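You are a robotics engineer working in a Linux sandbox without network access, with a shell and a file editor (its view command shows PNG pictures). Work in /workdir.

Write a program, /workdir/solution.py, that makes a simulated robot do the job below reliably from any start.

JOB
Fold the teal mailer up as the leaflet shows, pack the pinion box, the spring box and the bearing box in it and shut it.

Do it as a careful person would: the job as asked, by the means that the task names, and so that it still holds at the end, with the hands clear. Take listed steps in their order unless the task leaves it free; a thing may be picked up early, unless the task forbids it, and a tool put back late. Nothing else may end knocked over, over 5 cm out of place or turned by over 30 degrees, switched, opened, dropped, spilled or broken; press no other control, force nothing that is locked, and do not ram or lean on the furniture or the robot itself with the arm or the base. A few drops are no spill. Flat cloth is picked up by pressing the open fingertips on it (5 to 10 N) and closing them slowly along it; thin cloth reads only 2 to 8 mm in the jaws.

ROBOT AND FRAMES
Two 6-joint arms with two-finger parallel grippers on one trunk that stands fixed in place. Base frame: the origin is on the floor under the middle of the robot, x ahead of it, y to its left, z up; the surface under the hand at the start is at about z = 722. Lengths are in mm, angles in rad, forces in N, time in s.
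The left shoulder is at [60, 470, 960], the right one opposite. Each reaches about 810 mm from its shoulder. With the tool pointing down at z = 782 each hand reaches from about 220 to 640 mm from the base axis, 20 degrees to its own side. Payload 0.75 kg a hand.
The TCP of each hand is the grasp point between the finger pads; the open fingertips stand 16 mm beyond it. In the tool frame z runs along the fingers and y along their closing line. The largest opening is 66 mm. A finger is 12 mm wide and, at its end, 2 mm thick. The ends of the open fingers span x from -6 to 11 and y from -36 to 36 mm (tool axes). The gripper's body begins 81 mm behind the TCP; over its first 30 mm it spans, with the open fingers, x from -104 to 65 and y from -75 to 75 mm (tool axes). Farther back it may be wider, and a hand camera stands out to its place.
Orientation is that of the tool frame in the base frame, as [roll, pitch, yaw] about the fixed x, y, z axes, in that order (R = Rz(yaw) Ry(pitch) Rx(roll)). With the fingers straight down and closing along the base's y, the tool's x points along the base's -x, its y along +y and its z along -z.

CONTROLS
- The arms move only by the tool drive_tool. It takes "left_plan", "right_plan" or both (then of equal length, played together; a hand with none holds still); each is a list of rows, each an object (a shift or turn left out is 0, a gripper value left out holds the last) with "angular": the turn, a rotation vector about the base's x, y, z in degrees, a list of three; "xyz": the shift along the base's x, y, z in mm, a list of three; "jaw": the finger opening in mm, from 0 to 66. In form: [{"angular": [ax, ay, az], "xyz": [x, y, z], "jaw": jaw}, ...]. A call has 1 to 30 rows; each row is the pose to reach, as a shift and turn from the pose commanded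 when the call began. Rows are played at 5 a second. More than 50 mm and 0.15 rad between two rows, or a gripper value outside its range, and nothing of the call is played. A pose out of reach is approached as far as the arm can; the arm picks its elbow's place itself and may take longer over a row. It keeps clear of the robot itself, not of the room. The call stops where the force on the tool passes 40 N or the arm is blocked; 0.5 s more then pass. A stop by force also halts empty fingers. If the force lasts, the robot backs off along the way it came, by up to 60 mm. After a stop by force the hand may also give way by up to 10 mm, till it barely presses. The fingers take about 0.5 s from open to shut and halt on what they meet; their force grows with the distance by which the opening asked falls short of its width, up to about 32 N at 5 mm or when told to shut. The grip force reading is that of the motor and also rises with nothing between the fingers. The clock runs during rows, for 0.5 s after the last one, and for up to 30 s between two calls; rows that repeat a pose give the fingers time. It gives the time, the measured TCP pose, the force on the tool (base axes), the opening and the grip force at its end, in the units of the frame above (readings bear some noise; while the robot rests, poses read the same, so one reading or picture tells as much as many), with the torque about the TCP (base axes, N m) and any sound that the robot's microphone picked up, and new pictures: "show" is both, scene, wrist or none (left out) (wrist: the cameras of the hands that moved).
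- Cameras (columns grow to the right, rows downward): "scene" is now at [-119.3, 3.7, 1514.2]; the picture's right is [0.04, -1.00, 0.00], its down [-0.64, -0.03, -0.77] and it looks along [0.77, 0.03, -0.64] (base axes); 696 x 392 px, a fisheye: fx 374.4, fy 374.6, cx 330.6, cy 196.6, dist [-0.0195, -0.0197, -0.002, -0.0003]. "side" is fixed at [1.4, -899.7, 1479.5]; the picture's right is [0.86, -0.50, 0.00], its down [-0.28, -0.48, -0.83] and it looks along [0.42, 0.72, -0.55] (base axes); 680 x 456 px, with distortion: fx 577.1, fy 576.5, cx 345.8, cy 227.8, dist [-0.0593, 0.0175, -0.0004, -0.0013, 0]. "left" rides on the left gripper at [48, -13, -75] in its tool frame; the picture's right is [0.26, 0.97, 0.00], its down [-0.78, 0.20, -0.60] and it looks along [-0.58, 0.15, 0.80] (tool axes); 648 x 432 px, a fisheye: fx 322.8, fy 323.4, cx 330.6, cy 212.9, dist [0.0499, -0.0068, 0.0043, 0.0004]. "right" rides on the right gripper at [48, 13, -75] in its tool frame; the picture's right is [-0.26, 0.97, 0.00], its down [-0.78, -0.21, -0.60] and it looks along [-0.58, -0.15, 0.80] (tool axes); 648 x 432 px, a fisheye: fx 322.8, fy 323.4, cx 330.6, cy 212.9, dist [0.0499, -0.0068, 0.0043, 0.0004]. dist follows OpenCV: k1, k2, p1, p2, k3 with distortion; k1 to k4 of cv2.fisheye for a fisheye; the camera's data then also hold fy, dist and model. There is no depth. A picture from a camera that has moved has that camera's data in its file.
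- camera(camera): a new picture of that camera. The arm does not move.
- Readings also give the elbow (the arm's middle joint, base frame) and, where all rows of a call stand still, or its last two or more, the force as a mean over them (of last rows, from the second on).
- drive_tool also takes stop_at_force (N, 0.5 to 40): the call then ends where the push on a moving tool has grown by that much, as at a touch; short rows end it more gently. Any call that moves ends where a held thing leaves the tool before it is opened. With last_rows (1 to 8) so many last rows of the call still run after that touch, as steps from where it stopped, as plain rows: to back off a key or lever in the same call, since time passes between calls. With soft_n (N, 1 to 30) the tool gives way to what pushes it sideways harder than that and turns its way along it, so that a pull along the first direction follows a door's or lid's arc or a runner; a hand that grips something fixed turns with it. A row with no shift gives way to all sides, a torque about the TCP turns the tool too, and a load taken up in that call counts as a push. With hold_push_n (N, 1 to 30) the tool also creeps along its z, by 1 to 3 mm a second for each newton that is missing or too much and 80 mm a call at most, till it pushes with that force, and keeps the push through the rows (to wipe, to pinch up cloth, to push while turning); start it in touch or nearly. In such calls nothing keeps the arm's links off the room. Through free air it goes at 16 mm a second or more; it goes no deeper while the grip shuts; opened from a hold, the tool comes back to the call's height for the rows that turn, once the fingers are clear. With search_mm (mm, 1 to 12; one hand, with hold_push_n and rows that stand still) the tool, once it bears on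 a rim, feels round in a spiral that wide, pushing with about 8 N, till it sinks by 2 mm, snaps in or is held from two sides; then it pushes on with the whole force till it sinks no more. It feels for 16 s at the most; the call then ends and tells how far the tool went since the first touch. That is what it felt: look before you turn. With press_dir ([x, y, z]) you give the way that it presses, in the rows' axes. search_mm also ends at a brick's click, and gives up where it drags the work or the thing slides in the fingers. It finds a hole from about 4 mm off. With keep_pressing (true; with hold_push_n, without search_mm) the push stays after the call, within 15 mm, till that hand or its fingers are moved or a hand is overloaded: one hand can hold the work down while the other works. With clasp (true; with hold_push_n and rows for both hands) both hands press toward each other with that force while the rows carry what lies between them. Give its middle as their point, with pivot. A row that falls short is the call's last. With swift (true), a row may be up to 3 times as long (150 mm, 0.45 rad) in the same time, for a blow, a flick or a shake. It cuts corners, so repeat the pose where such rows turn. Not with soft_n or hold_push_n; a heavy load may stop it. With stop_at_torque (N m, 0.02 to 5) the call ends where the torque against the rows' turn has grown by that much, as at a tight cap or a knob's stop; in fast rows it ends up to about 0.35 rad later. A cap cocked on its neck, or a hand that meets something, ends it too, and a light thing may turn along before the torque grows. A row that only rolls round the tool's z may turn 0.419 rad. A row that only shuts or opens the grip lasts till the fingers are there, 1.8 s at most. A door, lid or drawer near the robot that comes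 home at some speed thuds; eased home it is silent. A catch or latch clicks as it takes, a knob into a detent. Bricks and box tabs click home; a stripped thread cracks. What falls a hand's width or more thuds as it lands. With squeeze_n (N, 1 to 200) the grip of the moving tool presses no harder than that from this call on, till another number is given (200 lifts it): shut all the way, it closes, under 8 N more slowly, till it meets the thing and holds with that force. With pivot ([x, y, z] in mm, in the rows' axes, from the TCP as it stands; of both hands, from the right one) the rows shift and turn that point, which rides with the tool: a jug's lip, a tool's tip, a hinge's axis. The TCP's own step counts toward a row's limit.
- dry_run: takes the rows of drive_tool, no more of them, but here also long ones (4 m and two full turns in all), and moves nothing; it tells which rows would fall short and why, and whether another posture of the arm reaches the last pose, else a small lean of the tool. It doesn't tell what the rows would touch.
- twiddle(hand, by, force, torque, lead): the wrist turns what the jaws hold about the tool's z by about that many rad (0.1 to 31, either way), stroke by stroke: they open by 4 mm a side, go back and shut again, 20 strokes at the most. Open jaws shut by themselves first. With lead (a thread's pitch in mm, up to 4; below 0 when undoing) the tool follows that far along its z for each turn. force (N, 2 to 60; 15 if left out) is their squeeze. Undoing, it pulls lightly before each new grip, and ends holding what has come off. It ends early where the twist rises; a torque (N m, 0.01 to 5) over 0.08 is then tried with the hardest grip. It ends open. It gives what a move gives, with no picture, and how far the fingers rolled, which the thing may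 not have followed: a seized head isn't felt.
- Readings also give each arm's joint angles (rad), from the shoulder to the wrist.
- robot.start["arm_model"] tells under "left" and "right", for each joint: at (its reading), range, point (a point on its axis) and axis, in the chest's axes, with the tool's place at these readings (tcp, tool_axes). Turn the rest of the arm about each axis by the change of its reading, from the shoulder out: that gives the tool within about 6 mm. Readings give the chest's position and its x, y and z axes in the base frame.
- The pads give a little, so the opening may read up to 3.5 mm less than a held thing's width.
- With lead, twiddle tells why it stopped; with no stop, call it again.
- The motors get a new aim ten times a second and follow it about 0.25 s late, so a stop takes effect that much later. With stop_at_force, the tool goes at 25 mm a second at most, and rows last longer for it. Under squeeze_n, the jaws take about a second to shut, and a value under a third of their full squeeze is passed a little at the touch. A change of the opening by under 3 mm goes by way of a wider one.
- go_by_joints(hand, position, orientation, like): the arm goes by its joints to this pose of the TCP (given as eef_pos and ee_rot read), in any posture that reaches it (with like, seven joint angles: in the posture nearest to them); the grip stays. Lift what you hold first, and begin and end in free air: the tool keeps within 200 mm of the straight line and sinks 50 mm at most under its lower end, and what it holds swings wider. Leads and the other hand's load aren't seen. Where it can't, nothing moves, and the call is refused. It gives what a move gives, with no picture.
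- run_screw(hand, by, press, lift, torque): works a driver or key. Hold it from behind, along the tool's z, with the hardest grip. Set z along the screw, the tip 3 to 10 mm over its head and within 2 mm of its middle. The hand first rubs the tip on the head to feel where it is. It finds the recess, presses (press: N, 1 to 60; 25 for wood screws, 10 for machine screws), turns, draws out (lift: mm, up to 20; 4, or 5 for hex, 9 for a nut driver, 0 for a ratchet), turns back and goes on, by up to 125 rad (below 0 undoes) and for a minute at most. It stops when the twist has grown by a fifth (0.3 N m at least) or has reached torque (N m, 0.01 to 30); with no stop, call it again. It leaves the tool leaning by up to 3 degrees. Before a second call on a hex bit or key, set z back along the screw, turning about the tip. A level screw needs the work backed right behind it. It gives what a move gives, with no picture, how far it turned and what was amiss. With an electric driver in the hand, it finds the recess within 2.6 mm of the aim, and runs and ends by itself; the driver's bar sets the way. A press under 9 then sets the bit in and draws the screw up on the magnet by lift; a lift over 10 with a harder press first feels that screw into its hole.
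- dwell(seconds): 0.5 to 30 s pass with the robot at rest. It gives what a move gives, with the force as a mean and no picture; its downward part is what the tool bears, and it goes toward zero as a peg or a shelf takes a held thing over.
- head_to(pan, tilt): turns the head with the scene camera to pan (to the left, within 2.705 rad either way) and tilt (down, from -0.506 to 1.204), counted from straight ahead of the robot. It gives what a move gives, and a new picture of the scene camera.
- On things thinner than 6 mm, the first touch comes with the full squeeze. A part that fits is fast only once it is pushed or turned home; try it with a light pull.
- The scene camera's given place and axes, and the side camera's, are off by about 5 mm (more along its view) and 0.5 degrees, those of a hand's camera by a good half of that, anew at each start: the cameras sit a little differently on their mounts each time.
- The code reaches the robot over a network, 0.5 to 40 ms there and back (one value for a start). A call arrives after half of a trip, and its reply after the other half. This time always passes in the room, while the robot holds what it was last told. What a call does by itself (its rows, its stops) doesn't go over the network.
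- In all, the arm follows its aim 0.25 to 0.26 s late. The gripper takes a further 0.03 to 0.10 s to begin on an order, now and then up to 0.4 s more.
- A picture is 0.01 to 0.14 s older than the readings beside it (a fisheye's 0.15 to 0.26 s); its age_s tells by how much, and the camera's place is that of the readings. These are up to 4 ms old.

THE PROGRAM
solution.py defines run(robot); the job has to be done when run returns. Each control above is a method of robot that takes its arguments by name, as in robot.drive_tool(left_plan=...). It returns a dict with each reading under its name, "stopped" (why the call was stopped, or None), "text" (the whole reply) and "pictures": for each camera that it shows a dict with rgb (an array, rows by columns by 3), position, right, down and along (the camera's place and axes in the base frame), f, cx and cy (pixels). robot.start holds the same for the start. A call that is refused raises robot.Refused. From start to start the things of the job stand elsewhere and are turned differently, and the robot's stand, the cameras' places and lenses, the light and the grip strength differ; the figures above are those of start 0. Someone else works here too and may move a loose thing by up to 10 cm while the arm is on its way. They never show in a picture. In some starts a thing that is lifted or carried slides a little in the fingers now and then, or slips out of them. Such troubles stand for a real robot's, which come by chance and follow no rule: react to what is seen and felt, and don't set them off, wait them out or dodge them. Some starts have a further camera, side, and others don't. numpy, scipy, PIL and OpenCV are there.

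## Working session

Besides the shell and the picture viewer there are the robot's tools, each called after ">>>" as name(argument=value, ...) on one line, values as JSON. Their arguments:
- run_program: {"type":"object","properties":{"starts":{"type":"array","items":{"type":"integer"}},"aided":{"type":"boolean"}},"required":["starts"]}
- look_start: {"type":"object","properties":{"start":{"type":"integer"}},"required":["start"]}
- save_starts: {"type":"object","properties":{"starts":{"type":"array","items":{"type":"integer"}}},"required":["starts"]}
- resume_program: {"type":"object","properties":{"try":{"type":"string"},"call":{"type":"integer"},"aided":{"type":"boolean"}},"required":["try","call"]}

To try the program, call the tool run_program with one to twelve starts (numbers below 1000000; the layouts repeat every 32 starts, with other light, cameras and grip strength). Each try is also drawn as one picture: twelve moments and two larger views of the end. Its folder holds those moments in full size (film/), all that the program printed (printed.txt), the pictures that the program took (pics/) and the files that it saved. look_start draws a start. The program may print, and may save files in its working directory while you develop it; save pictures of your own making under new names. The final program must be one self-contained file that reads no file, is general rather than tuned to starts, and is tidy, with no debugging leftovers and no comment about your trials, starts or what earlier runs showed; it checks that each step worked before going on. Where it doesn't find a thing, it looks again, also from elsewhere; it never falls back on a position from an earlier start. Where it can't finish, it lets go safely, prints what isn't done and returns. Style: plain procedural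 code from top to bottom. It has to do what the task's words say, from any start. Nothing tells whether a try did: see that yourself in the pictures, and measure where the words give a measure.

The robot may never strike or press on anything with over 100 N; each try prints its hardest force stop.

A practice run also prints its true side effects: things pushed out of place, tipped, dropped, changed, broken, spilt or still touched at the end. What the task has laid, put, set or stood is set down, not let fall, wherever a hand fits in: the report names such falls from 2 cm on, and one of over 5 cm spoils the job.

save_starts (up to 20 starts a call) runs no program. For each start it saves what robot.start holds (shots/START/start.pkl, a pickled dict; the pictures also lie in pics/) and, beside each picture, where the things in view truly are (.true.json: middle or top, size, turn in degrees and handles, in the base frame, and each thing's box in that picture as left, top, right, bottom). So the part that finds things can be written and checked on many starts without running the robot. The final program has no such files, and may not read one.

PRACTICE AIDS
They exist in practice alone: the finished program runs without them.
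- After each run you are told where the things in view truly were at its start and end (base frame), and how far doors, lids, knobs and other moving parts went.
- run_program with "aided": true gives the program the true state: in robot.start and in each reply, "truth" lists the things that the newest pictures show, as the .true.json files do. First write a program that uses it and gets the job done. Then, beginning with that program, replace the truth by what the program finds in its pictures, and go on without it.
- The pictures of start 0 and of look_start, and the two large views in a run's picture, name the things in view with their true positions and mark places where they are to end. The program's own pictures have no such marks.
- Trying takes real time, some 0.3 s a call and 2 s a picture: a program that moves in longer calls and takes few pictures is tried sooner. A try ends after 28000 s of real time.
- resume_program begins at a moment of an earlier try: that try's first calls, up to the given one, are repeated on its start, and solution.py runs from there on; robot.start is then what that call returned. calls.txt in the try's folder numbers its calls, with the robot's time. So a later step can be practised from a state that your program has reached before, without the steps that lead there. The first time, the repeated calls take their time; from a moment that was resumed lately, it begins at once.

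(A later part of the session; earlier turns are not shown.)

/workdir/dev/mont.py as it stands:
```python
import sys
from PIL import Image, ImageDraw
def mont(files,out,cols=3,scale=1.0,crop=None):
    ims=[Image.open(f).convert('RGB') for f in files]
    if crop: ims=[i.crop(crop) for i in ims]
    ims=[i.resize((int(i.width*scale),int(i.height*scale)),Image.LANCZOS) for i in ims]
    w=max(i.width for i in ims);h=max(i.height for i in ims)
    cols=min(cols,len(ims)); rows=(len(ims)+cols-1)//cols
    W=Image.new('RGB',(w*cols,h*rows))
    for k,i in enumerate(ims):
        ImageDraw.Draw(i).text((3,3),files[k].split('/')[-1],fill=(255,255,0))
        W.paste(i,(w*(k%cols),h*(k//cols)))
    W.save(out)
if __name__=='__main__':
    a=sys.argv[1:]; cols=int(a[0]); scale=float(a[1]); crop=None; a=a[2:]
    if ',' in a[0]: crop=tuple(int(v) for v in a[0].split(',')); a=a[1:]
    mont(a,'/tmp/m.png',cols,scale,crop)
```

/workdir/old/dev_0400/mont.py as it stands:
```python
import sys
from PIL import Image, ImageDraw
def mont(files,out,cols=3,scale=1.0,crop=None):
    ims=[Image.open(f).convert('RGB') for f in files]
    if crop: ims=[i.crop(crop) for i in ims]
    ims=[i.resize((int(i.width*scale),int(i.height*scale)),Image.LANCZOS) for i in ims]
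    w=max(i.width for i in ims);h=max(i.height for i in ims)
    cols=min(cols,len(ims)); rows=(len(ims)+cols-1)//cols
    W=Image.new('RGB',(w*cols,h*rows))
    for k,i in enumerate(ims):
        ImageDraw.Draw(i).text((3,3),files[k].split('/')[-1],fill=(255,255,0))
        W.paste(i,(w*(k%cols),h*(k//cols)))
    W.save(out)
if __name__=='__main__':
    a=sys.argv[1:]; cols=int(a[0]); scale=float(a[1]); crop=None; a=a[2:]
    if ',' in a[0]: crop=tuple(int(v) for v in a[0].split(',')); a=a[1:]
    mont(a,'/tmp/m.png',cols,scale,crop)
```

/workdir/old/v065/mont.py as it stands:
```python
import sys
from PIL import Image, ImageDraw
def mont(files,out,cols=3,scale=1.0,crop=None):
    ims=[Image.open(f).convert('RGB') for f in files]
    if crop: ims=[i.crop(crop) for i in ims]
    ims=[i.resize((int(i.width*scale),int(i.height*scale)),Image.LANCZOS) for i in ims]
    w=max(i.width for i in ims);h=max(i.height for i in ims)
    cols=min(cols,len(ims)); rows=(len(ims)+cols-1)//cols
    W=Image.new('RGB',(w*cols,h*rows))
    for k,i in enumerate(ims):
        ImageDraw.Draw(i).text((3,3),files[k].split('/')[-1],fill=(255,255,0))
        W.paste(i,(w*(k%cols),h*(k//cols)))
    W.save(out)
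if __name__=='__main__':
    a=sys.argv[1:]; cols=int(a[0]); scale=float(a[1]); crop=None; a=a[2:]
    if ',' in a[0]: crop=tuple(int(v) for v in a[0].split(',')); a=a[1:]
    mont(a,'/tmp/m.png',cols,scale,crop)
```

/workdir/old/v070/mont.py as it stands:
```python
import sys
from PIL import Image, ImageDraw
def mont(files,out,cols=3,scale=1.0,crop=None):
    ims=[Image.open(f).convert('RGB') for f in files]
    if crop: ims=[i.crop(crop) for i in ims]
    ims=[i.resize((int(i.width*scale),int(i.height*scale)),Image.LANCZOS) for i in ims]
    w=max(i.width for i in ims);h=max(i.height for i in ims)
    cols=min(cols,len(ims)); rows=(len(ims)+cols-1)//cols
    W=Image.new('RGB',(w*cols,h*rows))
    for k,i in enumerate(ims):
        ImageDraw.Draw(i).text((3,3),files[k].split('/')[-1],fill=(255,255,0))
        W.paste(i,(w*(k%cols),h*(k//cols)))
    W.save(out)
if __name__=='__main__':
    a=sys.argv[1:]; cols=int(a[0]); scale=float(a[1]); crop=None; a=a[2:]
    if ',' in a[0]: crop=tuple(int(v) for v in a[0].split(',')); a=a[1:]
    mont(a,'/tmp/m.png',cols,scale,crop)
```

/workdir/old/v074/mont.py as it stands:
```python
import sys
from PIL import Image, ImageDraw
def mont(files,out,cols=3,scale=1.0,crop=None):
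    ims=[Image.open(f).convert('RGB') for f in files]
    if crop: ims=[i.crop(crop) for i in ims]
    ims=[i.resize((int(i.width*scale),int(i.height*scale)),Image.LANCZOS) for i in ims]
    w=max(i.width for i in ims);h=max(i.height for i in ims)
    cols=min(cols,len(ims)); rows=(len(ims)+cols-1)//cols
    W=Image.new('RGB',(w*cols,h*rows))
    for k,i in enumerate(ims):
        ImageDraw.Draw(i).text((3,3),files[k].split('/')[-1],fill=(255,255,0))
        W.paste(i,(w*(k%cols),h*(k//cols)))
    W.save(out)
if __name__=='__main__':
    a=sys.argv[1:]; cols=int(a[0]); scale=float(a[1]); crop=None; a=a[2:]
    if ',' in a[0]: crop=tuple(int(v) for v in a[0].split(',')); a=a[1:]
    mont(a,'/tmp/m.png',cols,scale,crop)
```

View /workdir/runs/102_start241/film.png

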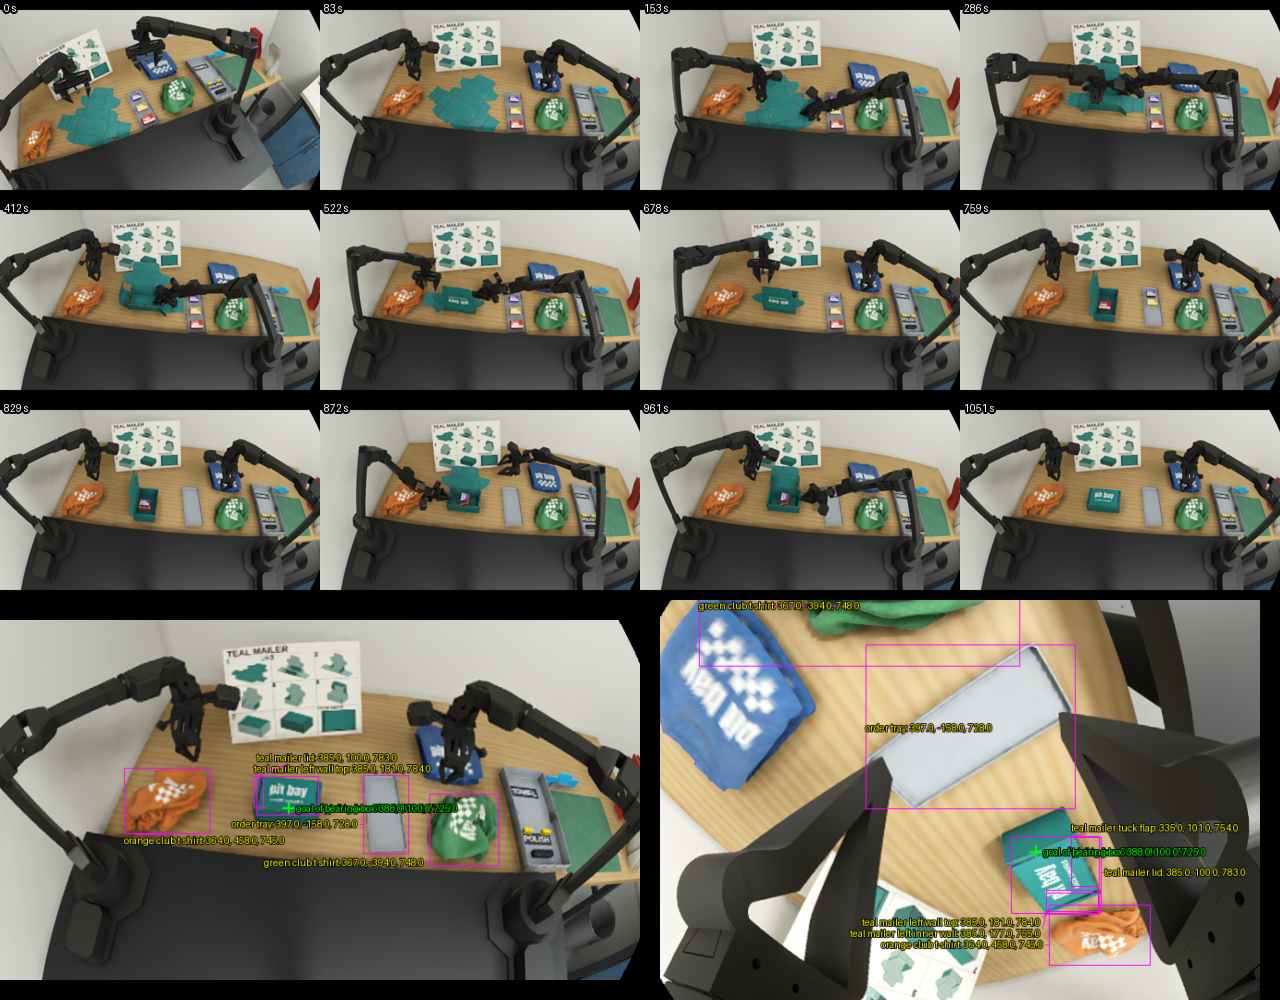

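```bash
cd /workdir && ls runs/102_start241/film; sed -n 1,125p runs/102_start241/calls.txt | cut -c1-170; P=runs/102_start241/pics; python3 dev/mont.py 3 0.9 $P/004_scene.png $P/055_scene.png $P/057_scene.png $P/059_scene.png $P/061_scene.png $P/064_scene.png $P/077_scene.png $P/082_scene.png $P/094_scene.png $P/099_scene.png $P/116_scene.png $P/120_scene.png
```

```text
00_0s.png
01_83s.png
02_153s.png
03_286s.png
04_412s.png
05_522s.png
06_678s.png
07_759s.png
08_829s.png
09_872s.png
10_961s.png
11_1051s.png
1 3.4 s drive_tool
2 4.8 s head_to
3 5.9 s dwell
4 5.9 s camera
5 7.8 s drive_tool
6 8.9 s dwell
7 8.9 s camera
8 13.2 s drive_tool
9 14.2 s dwell
10 14.2 s camera
11 20.7 s drive_tool
12 21.8 s dwell
13 21.8 s camera
14 25.7 s drive_tool
15 26.7 s dwell
16 26.8 s camera
17 33.2 s drive_tool
18 34.3 s dwell
19 34.3 s camera
20 38.2 s drive_tool
21 39.2 s dwell
22 39.3 s camera
23 45.5 s drive_tool
24 46.6 s dwell
25 46.6 s camera
26 50.9 s drive_tool
27 52.8 s drive_tool
28 53.9 s dwell
29 53.9 s camera
30 57.4 s drive_tool
31 58.4 s dwell
32 58.4 s camera
33 61.7 s drive_tool
34 62.7 s dwell
35 62.8 s camera
36 66.8 s drive_tool
37 67.9 s dwell
38 67.9 s camera
39 74.4 s drive_tool
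40 75.4 s dwell
41 75.5 s camera
42 77.5 s drive_tool
43 78.5 s dwell
44 78.5 s camera
45 81.5 s dwell
46 81.6 s camera
47 82.9 s dwell
48 82.9 s camera
49 84.2 s dwell
50 84.3 s camera
51 87.1 s drive_tool
52 88.1 s dwell
53 88.1 s camera
54 88.3 s camera
55 89.7 s drive_tool
56 90.5 s drive_tool
57 91.2 s drive_tool
58 92.4 s drive_tool
59 93.3 s drive_tool
60 95.7 s drive_tool
61 97.0 s drive_tool
62 99.3 s drive_tool
63 100.3 s dwell
64 100.4 s camera
65 100.5 s camera
66 105.0 s drive_tool
67 106.1 s dwell
68 106.1 s camera
69 106.2 s camera
70 107.7 s drive_tool
71 108.5 s drive_tool
72 109.2 s drive_tool
73 110.0 s drive_tool
74 110.7 s drive_tool
75 112.4 s drive_tool
76 115.2 s drive_tool
77 117.2 s drive_tool
78 118.2 s dwell
79 118.3 s camera
80 118.4 s camera
81 118.5 s camera
82 122.6 s drive_tool
83 123.6 s dwell
84 123.6 s camera
85 123.8 s camera
86 125.2 s drive_tool
87 125.9 s drive_tool
88 126.7 s drive_tool
89 127.4 s drive_tool
90 128.2 s drive_tool
91 128.9 s drive_tool
92 129.7 s drive_tool
93 130.8 s drive_tool
94 131.9 s drive_tool
95 134.0 s drive_tool
96 135.4 s drive_tool
97 137.6 s drive_tool
98 138.6 s dwell
99 138.6 s camera
100 138.8 s camera
101 142.8 s drive_tool
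102 143.8 s dwell
103 143.9 s camera
104 144.0 s camera
105 145.4 s drive_tool
106 146.2 s drive_tool
107 147.3 s drive_tool
108 148.1 s drive_tool
109 151.7 s drive_tool
110 152.7 s dwell
111 152.7 s camera
112 152.9 s camera
113 154.4 s drive_tool
114 155.1 s drive_tool
115 156.7 s drive_tool
116 159.4 s drive_tool
117 162.2 s drive_tool
118 164.8 s drive_tool
119 166.5 s drive_tool
120 167.5 s dwell
121 167.6 s camera
122 167.7 s camera
123 173.6 s drive_tool
124 178.6 s drive_tool
125 180.5 s drive_tool
```

View /tmp/m.png

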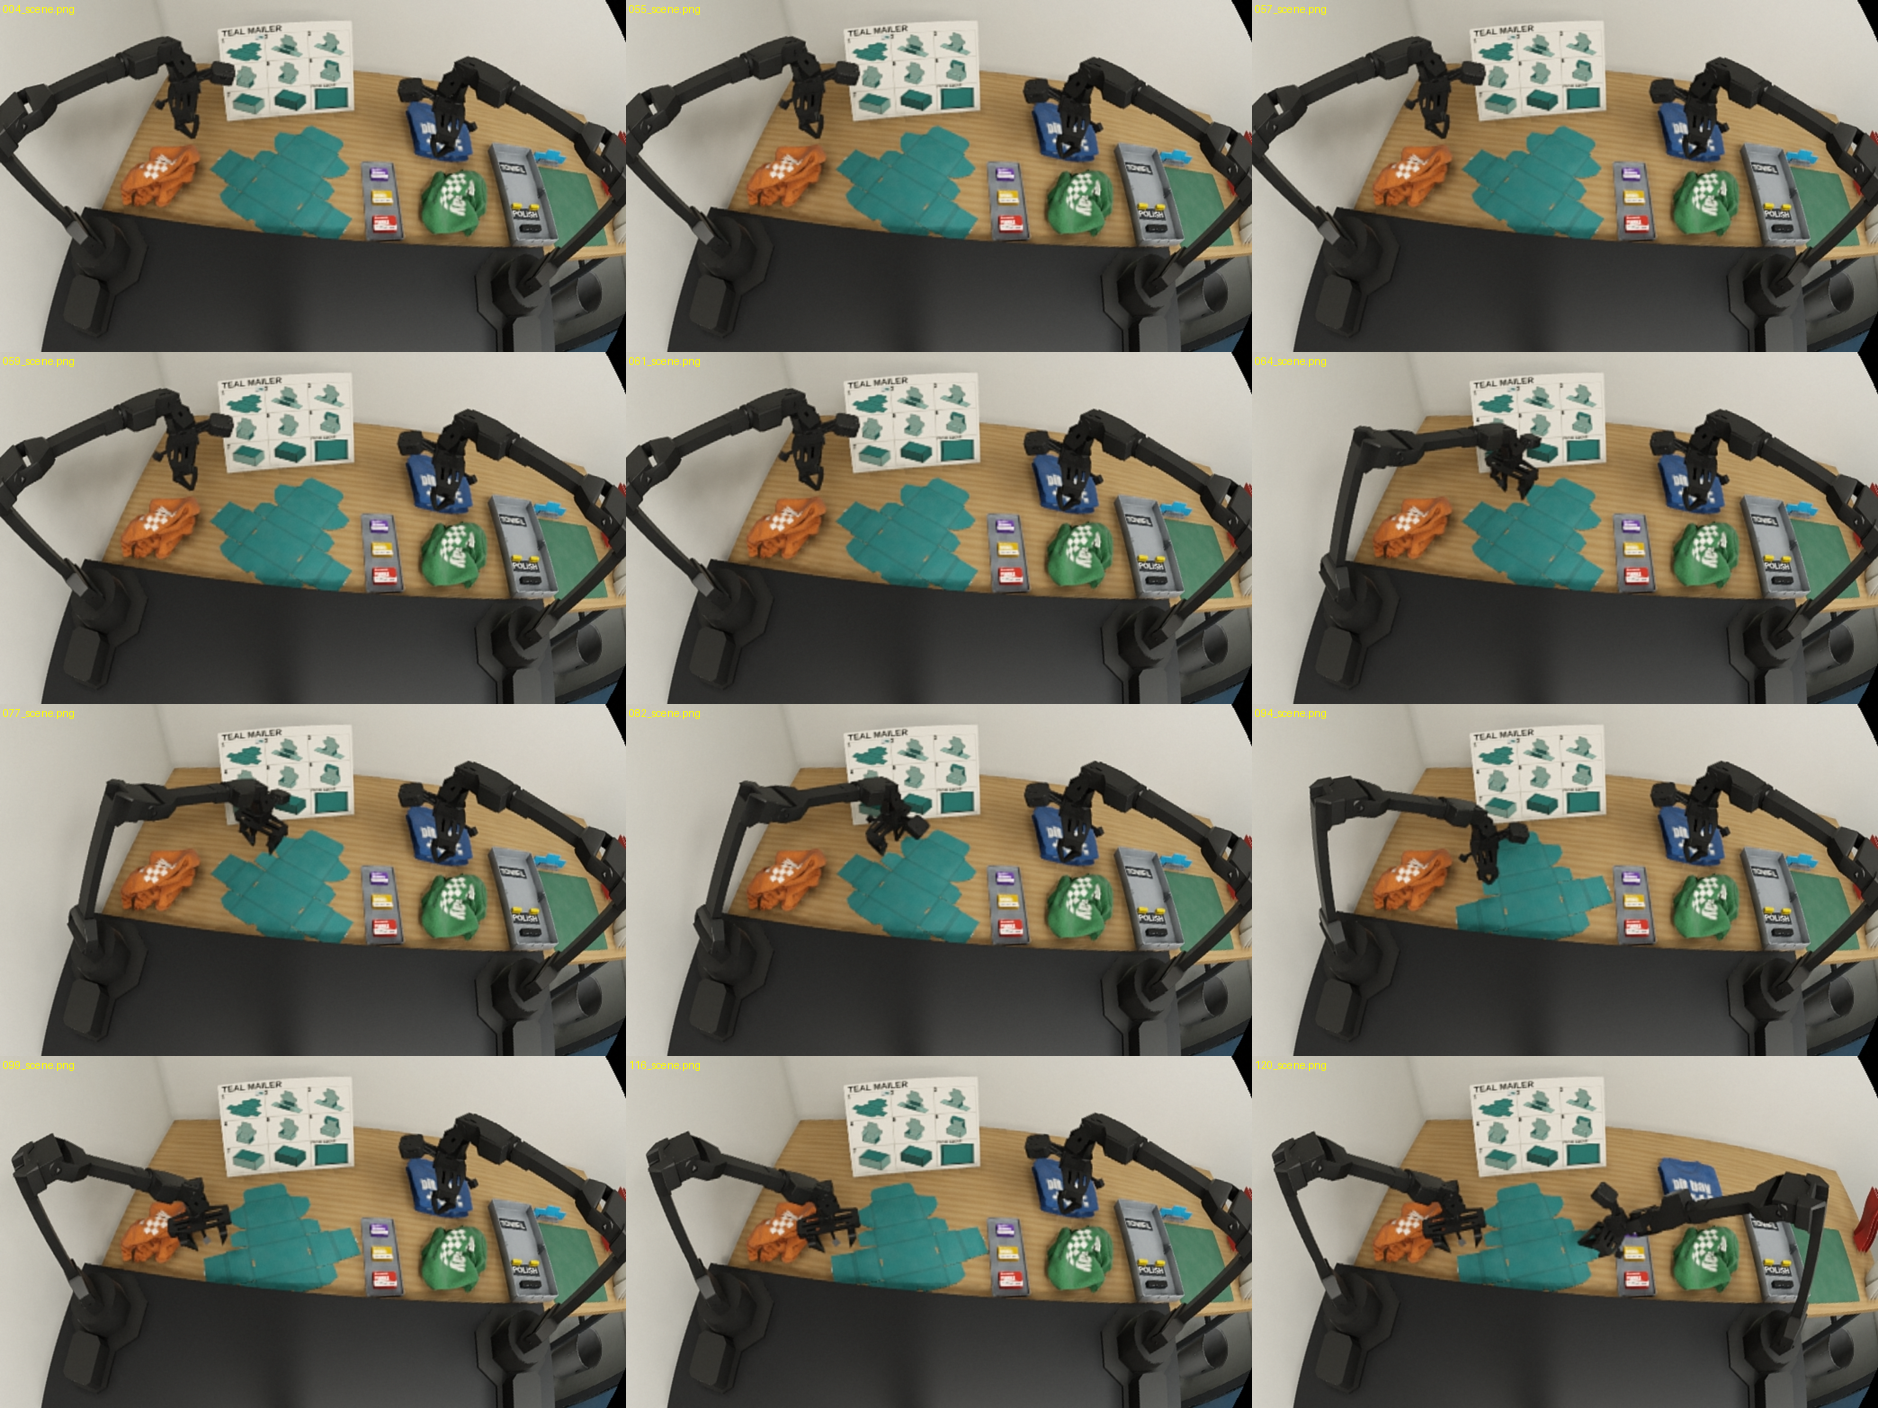

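```bash
cd /workdir && P=runs/102_start241/pics; ls $P/*_scene.png | wc -l; ls $P/*_scene.png | xargs -n1 basename | tr '\n' ' '; python3 - <<'E'
import glob,cv2,numpy as np,os
fs=sorted(glob.glob('/workdir/runs/102_start241/pics/*_scene.png'))[2:]
fs+=sorted(glob.glob('/workdir/runs/102_start241/film/*.png'))[1:]
ims=[]
for f in fs:
    im=cv2.imread(f)
    if im.shape[1]!=696: im=cv2.resize(im,(696,392))
    c=im[130:290,300:500].copy()
    cv2.putText(c,os.path.basename(f)[:-4],(2,12),0,0.45,(0,255,255),1)
    cv2.line(c,(100,0),(100,160),(0,0,255),1); cv2.line(c,(0,50),(200,50),(0,0,255),1)
    ims.append(c)
while len(ims)%8: ims.append(ims[0]*0)
cv2.imwrite('/tmp/m.png',np.vstack([np.hstack(ims[i:i+8]) for i in range(0,len(ims),8)]))
E
```

```text
58
000_scene.png 002_scene.png 004_scene.png 055_scene.png 057_scene.png 059_scene.png 061_scene.png 064_scene.png 077_scene.png 082_scene.png 094_scene.png 099_scene.png 116_scene.png 120_scene.png 129_scene.png 140_scene.png 161_scene.png 166_scene.png 175_scene.png 180_scene.png 190_scene.png 194_scene.png 201_scene.png 218_scene.png 223_scene.png 243_scene.png 253_scene.png 265_scene.png 276_scene.png 296_scene.png 302_scene.png 311_scene.png 316_scene.png 325_scene.png 336_scene.png 346_scene.png 359_scene.png 368_scene.png 392_scene.png 398_scene.png 406_scene.png 410_scene.png 458_scene.png 461_scene.png 482_scene.png 485_scene.png 505_scene.png 509_scene.png 517_scene.png 523_scene.png 531_scene.png 541_scene.png 549_scene.png 556_scene.png 565_scene.png 569_scene.png 576_scene.png 597_scene.png 
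```

View /tmp/m.png

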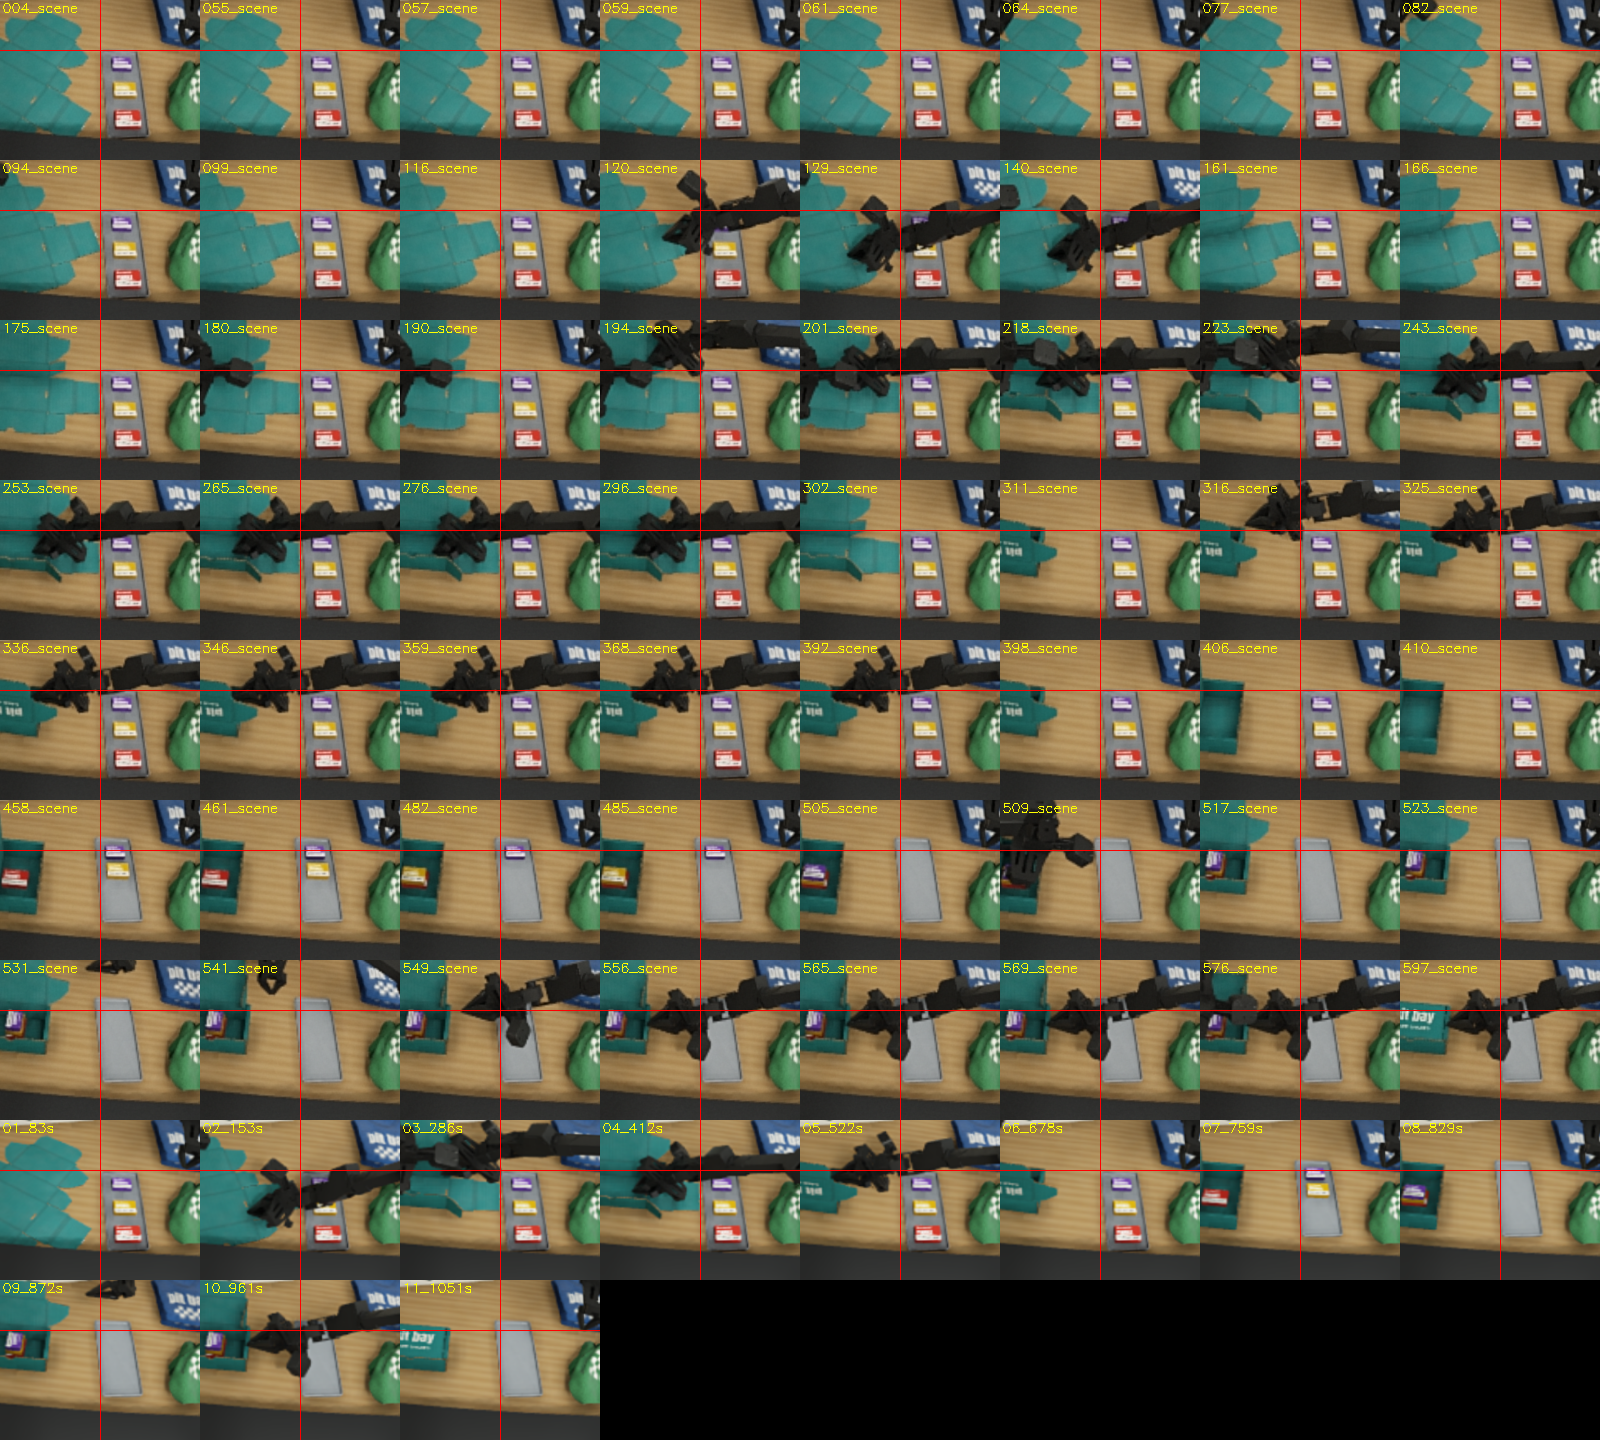

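```bash
cd /workdir && P=runs/102_start241/pics; ls $P/4[0-6]*.png | xargs -n1 basename | tr '\n' ' '; python3 dev/mont.py 3 0.8 $(ls $P/4[1-6]*_right.png $P/4[1-6]*_left.png 2>/dev/null | head -15); grep -n "def pack\|def pick\|def fetch\|def take" solution.py
```

```text
406_scene.png 407_left.png 408_right.png 410_scene.png 413_right.png 420_right.png 423_right.png 429_right.png 432_right.png 440_right.png 454_right.png 458_scene.png 459_left.png 461_scene.png 464_right.png 106:def take_readings(reply):
801:def take_ear(robot):
1204:def pick(robot, name):
1411:def pack(robot, name):
```

View /tmp/m.png

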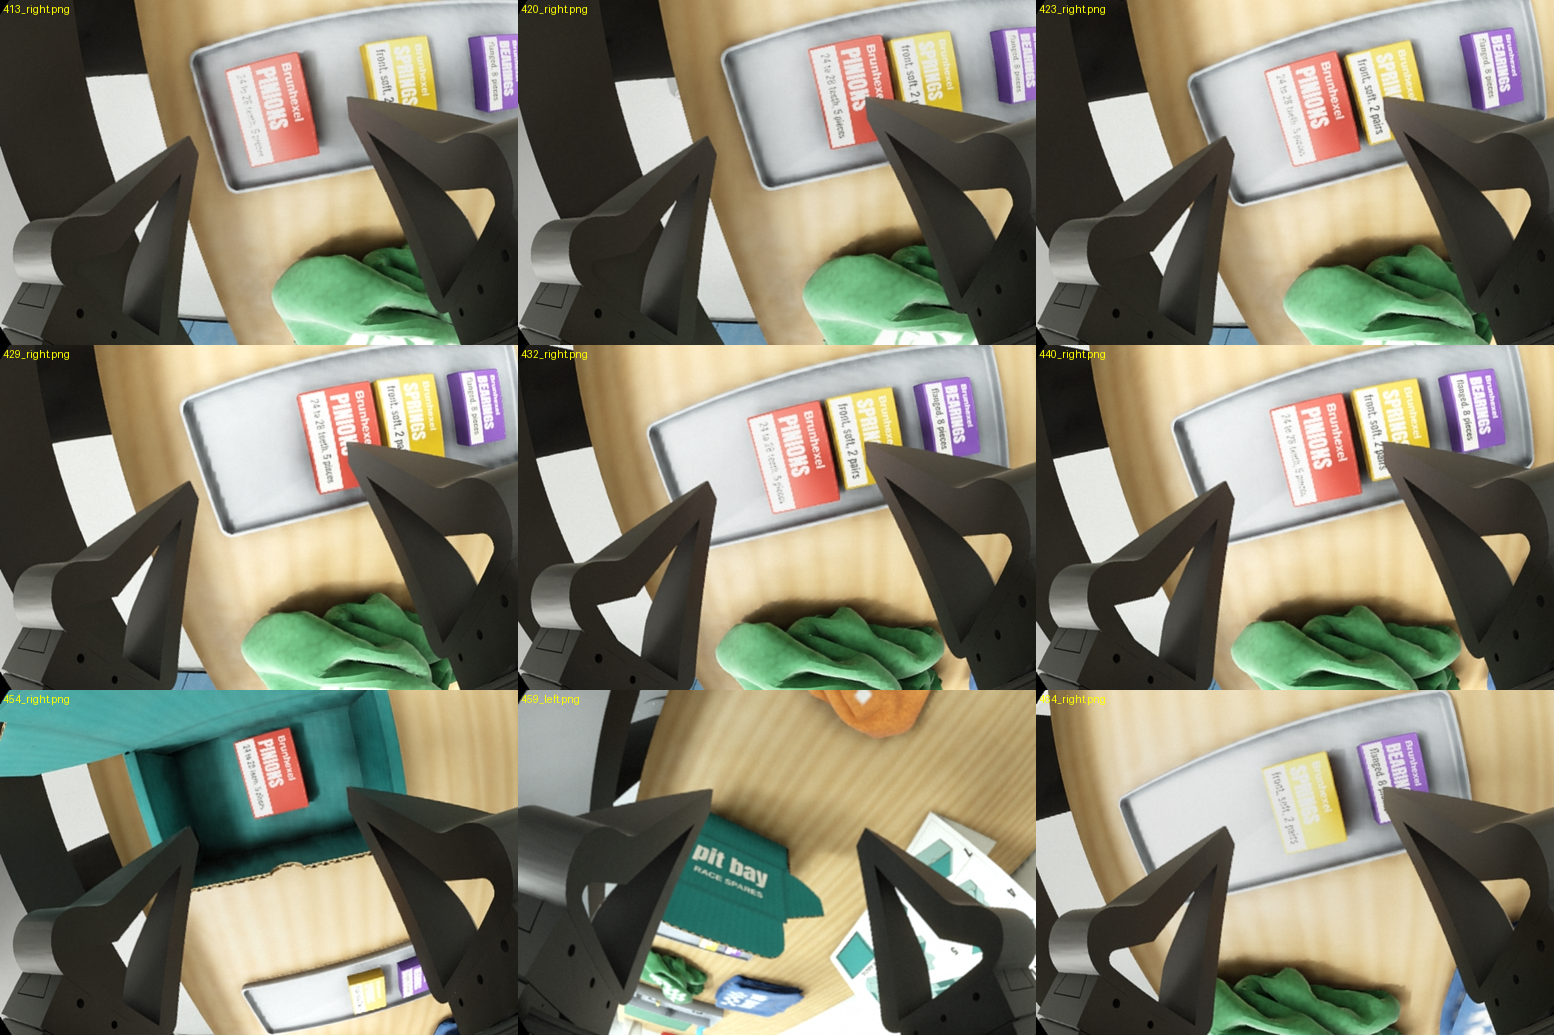

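```bash
cd /workdir && sed -n 1120,1290p solution.py; sed -n 1400,1472p solution.py
```

```text
        return tip_to(p, orient(0, tilt, 90), jaw, force * toward / np.linalg.norm(toward), -jaw / 2)

    def by_both(lid, tuck, reach, span):
        angles = {"back": 88, "lid": lid, "tuck": tuck}
        front, rear = on_panel("tuck", [212 + reach, 15, 0], angles), on_panel("lid", [112.5 + span, 15, 0], angles)
        line = rear - front
        return tip_to((front + rear) / 2, orient(0, np.degrees(np.arctan2(line[2], line[0])), 90), np.linalg.norm(line), -2 * Z)

    def by_lid(lid, reach, tilt, jaw, force):
        turn, shift = panel_frame("lid", {"back": 91, "lid": lid})
        return tip_to(turn @ [112.5 + reach, 15, 0] + shift, orient(0, tilt, 90), jaw, force * turn[:, 2], jaw / 2)

    clear = tip_to([-20, 15, 160], orient(0, 0, 90), 66, finger=33)
    if BOX["angles"]["lid"] > 35 and BOX["angles"]["tuck"] < 52:
        push_tuck(robot)
    lid, tuck = max(BOX["angles"]["lid"], 2), max(BOX["angles"]["tuck"], 49)
    if lid < 60 or tuck < 72:
        def draw(angle, bend=0, force=0):
            return by_tuck(angle, tuck + bend, np.interp(angle, [-12, 36], [20, 3]), 66, force)

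        low = max(36, lid + 3)
        move(robot, step=30, left=[tip_to([0, 15, 235], orient(0, 30, 90), 66, free=True),
                                   tip_to([50, 15, 225], orient(0, 20, 90), 66, finger=-33), draw(lid - 14)])
        trim(robot, ["left"], 2)
        move(robot, step=12, left=[draw(lid + 3), draw((lid + 3 + low) / 2, 0, 1), draw(low, 3, 1)])
        corner = ((46, 92, 28, 52), (49, 102, 28, 56), (52, 110, 28, 60), (58, 114, 28, 62), (66, 110, 26, 64), (73, 101, 22, 66))
        legs = [by_tuck(max(42, lid - 3), min(tuck + 26, 84), -3, 62, 2)]
        legs += [by_both(max(angle, lid - 3), *rest) for angle, *rest in corner]
        lag = np.zeros(3)
        for P, *rest in legs:
            move(robot, step=8, left=[(P + lag, *rest)])
            miss = P - hand_pose("left")[0]
            lag = np.clip(lag + 0.7 * miss, [-3, 0, 0], [10, 0, 5])
        if miss[2] < -9:
            raise Trouble("the tuck stands on the front wall")
        move(robot, step=3, left=[by_lid(74, 66, 15, 60, 3)])
    else:
        move(robot, step=30, left=[(*clear[:4], True), by_lid(min(lid, 80) - 10, 66, 15, 60, 0)])
    for state in ((80, 70, 5, 66, 3), (90, 74, 0, 66, 4), (92, 80, 0, 66, 10)):
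        move(robot, step=10, left=[by_lid(*state)])
    take_readings(robot.dwell(seconds=20))
    move(robot, step=10, left=[clear])
    BOX["angles"].update(back=91, lid=91, tuck=88)
    look_at_lid(robot)


# ---------------------------------------------------------------- packing
def over_part(pose, z, R, jaw, free=False):
    return np.array([pose[0], pose[1], z]) - R @ TIP, R, jaw, None, free


def grips(name, pose):
    """Ways to take a box, each as tool axes and the width between the pads: first across its width, then along its length."""
    heading, (length, width) = pose[2] % 180, SIZES[name]
    yield rot_y(rad(np.interp(pose[0], [255, 290], [7, 0]))) @ orient(heading, 18, 180), width
    for lean in (20, 33, 42):
        yield orient(heading, lean, 0), width
    for lean in (20, 33, 42):
        if length < 60:
            yield orient(heading - 90, lean, 0), length


def reachable_grip(name, pose):
    for rank, (R, width) in enumerate(grips(name, pose)):
        try:
            for z in (TRAY_FLOOR, TRAY_FLOOR + 70):
                joints_for("right", *over_part(pose, z, R, 66)[:2])
            return rank, R, width
        except Trouble:
            continue
    raise Trouble("the %s is out of reach" % name)


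def seek_part(robot, name):
    """Finds a box in the scene picture, else from the right hand at several places."""
    score, pose = find_part(pictures(robot, "scene")[0], name)
    for x, y in ((300, -150), (420, -150), (330, -30), (380, -280)):
        if score > 0.22:
            return pose
        move(robot, step=40, right=[(np.array([x, y, 985.0]), orient(0, 0), 66, None, True)])
        score, pose = max((find_part(view, name) for view in pictures(robot, "scene", "right")), key=lambda result: result[0])
    raise Trouble("the %s is not to be seen" % name)


def pick(robot, name):
    """Takes a box with the right hand, after a last look from just above it.
    Gives the grip's rank and axes, how high the fingertips are over the box's bottom, and where it lay."""
    pose = seek_part(robot, name)
    for gap in (12, 12, 12, 9, 9, 7, 7):
        rank, R, width = reachable_grip(name, pose)
        move(robot, step=40, right=[over_part(pose, TRAY_FLOOR + 65, R, 66, True)])
        score, now = find_part(pictures(robot, "right")[0], name, middle=pose[:2], span=260)
        if score < 0.3:
            park(robot, "right")
            now = seek_part(robot, name)
        moved, pose = np.linalg.norm(now[:2] - pose[:2]), now
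        if score < 0.3 or moved > 10:
            continue
        rank, R, width = reachable_grip(name, pose)
        wide = width + gap
        move(robot, step=25, right=[over_part(pose, TRAY_FLOOR + 26, R, wide)])
        trim(robot, ["right"])
        move(robot, step=8, squeeze_n=200, right=[over_part(pose, TRAY_FLOOR + 4, R, jaw) for jaw in (wide, wide, width + 4, 0, 0)])
        depth = tip_now("right")[2] + TABLE - TRAY_FLOOR
        if abs(ARM["right"]["width"] - width + 1.5) < 4 and depth < 13:
            move(robot, step=15, right=[over_part(pose, TRAY_FLOOR + 40, R, 0)])
            return rank, R, max(depth, 3), pose
        move(robot, step=20, right=[over_part(pose, TRAY_FLOOR + z, R, wide) for z in (depth, depth, depth, 30, 65)])
    raise Trouble("the %s cannot be gripped" % name)


def lay_in(robot, name, R, depth, floor):
    """Carries the held box over the front wall and sets it down in the middle; tells whether it arrived."""
    R = BOX["axes"].T @ R
    R = rot_z(np.arctan(R[0, 1] / R[1, 1])) @ R

    def leg(x, z, jaw=None):
        return tip_to([x, 0, z], R, jaw)

    move(robot, step=22, right=[leg(-110, 76 + depth), leg(-5, 76 + depth), leg(6, floor + depth + 12)])
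    width = ARM["right"]["width"]
    if width > SIZES[name][1] - 8:
        trim(robot, ["right"])
        move(robot, step=5, right=[leg(6, floor + depth + 0.5)] * 2)
        move(robot, right=[leg(6, floor + depth + 0.5, width + 8)] * 3 + [leg(6, floor + depth + 6, width + 16)])
    move(robot, step=20, right=[leg(4, floor + 30, 66), leg(-5, 85, 66), leg(-10, 110, 66)])
    score, _ = find_part(pictures(robot, "right")[0], name, TABLE + floor, BOX["at"][:2], 120)
    move(robot, step=30, right=[leg(-110, 135)])
    return score > 0.45


def set_on_tray(robot, pose, R, depth):
    P, now = hand_pose("right")
    move(robot, step=20, right=[(P + 30 * Z, now, 0, None, False)] + [over_part(pose, TRAY_FLOOR + z, R, 0) for z in (75, 14)])
    trim(robot, ["right"])
    wide = ARM["right"]["width"] + 14
    move(robot, step=5, right=[over_part(pose, TRAY_FLOOR + depth, R, jaw) for jaw in (0, 0, wide, wide, wide)])
    move(robot, step=25, right=[over_part(pose, TRAY_FLOOR + 30, R, wide), over_part(pose, TRAY_FLOOR + 65, R, 66)])


def in_mailer(pose):
    return (np.abs((pose[:2] - BOX["at"][:2]) @ BOX["axes"][:2, :2]) < [50, 75]).all()


# ---------------------------------------------------------------- the steps
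WORK_AREA_END = 596     # the mailer is kept nearer than this, unless it already lies farther out
VIEWPOINTS = {"left": ((0, 60, -90, 0, 0), (60, 0, 0, 0, 0), (30, 60, -90, 42, 90), (30, 30, 90, 0, 0),
                       (-20, 0, 0, 15, 90), (60, 60, -100, 42, -90), (40, 0, 180, 0, 0)),
              "right": ((0, -30, 75, 10, 0), (30, -60, 85, 42, 90), (60, -60, 10, 0, 0), (30, -140, 90, 18, 180),
                        (30, -60, 90, 42, -90), (0, -120, 0, 10, -90))}


def find_blank(robot):
    for pan, tilt in ((0.1, 0.95), (0.5, 0.85), (-0.4, 0.85), (0.1, 0.6)):
        robot.head_to(pan=pan, tilt=tilt)
        scene = pictures(robot, "scene")[0]
        set_frame((400, 120), 0)
        if search_mailer(scene, np.arange(-180, 180, 6)) > 0.55:
            fit([scene], {"place": [10, 10, 5], "scene": CALIBRATION["scene"]})
            return scene
    raise Trouble("the blank is not to be seen")


def look_round(robot, hand):
    """Pictures of the blank from one hand in several postures."""
    views = []
    for dx, dy, *way in VIEWPOINTS[hand]:
        R = orient(*way)
        spot = np.clip(BOX["at"], [340, 100 if hand == "left" else 0, 0], [365, 200 if hand == "left" else 120, 999]) + [dx, dy, 0]
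        P = spot - R @ ([48, 0, -75] + 250 * np.array([-0.6, 0, 0.8]))
        try:
    except Trouble:
        set_on_tray(robot, pose, R, depth)
        raise
    park(robot, "right")
    if arrived or in_mailer(seek_part(robot, name)):
        PACKED.add(name)
    if not rank:
        ROOM["free"] = pose
    look(robot, "left")


def pack(robot, name):
    insist(robot, "the %s does not arrive in the mailer" % name, lambda: name in PACKED, stow, name, tries=5)


def wing(robot, side):
    other = "left" if side == "right" else "right"
    hold_wall(robot, other, other, -10, 81, 60, 24) if side == "left" else hold_wall(robot, other, other)
    bend(robot, side + " wing", 87, fold_wing, side)
    if side == "right":
        unhold(robot)
        park(robot, "left")


def close(robot):
    if BOX["angles"]["lid"] < 20:
        bend(robot, "tuck", 30, bend_tuck)
    insist(robot, "the lid does not stay shut", lambda: BOX["angles"]["lid"] > 81 and BOX["angles"]["tuck"] > 65, shut_lid,
           changed={"lid": (0, 93), "tuck": (16, 95)})
    unhold(robot)
    park(robot, "right")


STEPS = (("finding the blank and the boxes", survey), ("laying the blank out", lay_out), ("the back wall", back_wall),
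         ("moving the mailer up", move_up), ("the front wall", front_wall),
         ("the left ears", ears, "left"), ("the left wall", side_wall, "left"),
         ("turning the mailer round", turn, "left", (384, 115), 177, (368, 147)),
         ("the right ears", ears, "right"), ("the right wall", side_wall, "right"),
         ("turning it toward the tray", turn, "right", (362, 85), 90, (375, 100)),
         *(("packing the " + name, pack, name) for name in SIZES),
         ("turning it back", turn, "left", (387, 100), 0, (375, 95)),
         ("the right wing", wing, "right"), ("the left wing", wing, "left"), ("shutting the lid", close))


def let_go(robot):
    for step in (back_off, unhold, back_off):
        try:
            step(robot)
        except (Trouble, robot.Refused) as trouble:
            print("While letting go:", trouble)


def carry_out(robot, what, step, *arguments):
    """Does a step; after trouble, lets go, looks anew and tries once more. Tells whether it is done."""
    for again in (False, True):
        try:
            if again and step is not survey:
                look(robot, "left", "right")
            step(robot, *arguments)
            return True
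        except (Trouble, robot.Refused) as trouble:
            print("Trouble with %s: %s" % (what, trouble))
            let_go(robot)
    return False


def run(robot):
    begin(robot)
    for index, entry in enumerate(STEPS):
        if not carry_out(robot, *entry):
            print("Not done:", "; ".join(what for what, *_ in STEPS[index:]))
            return
    print("The mailer is folded, packed and shut.")
```

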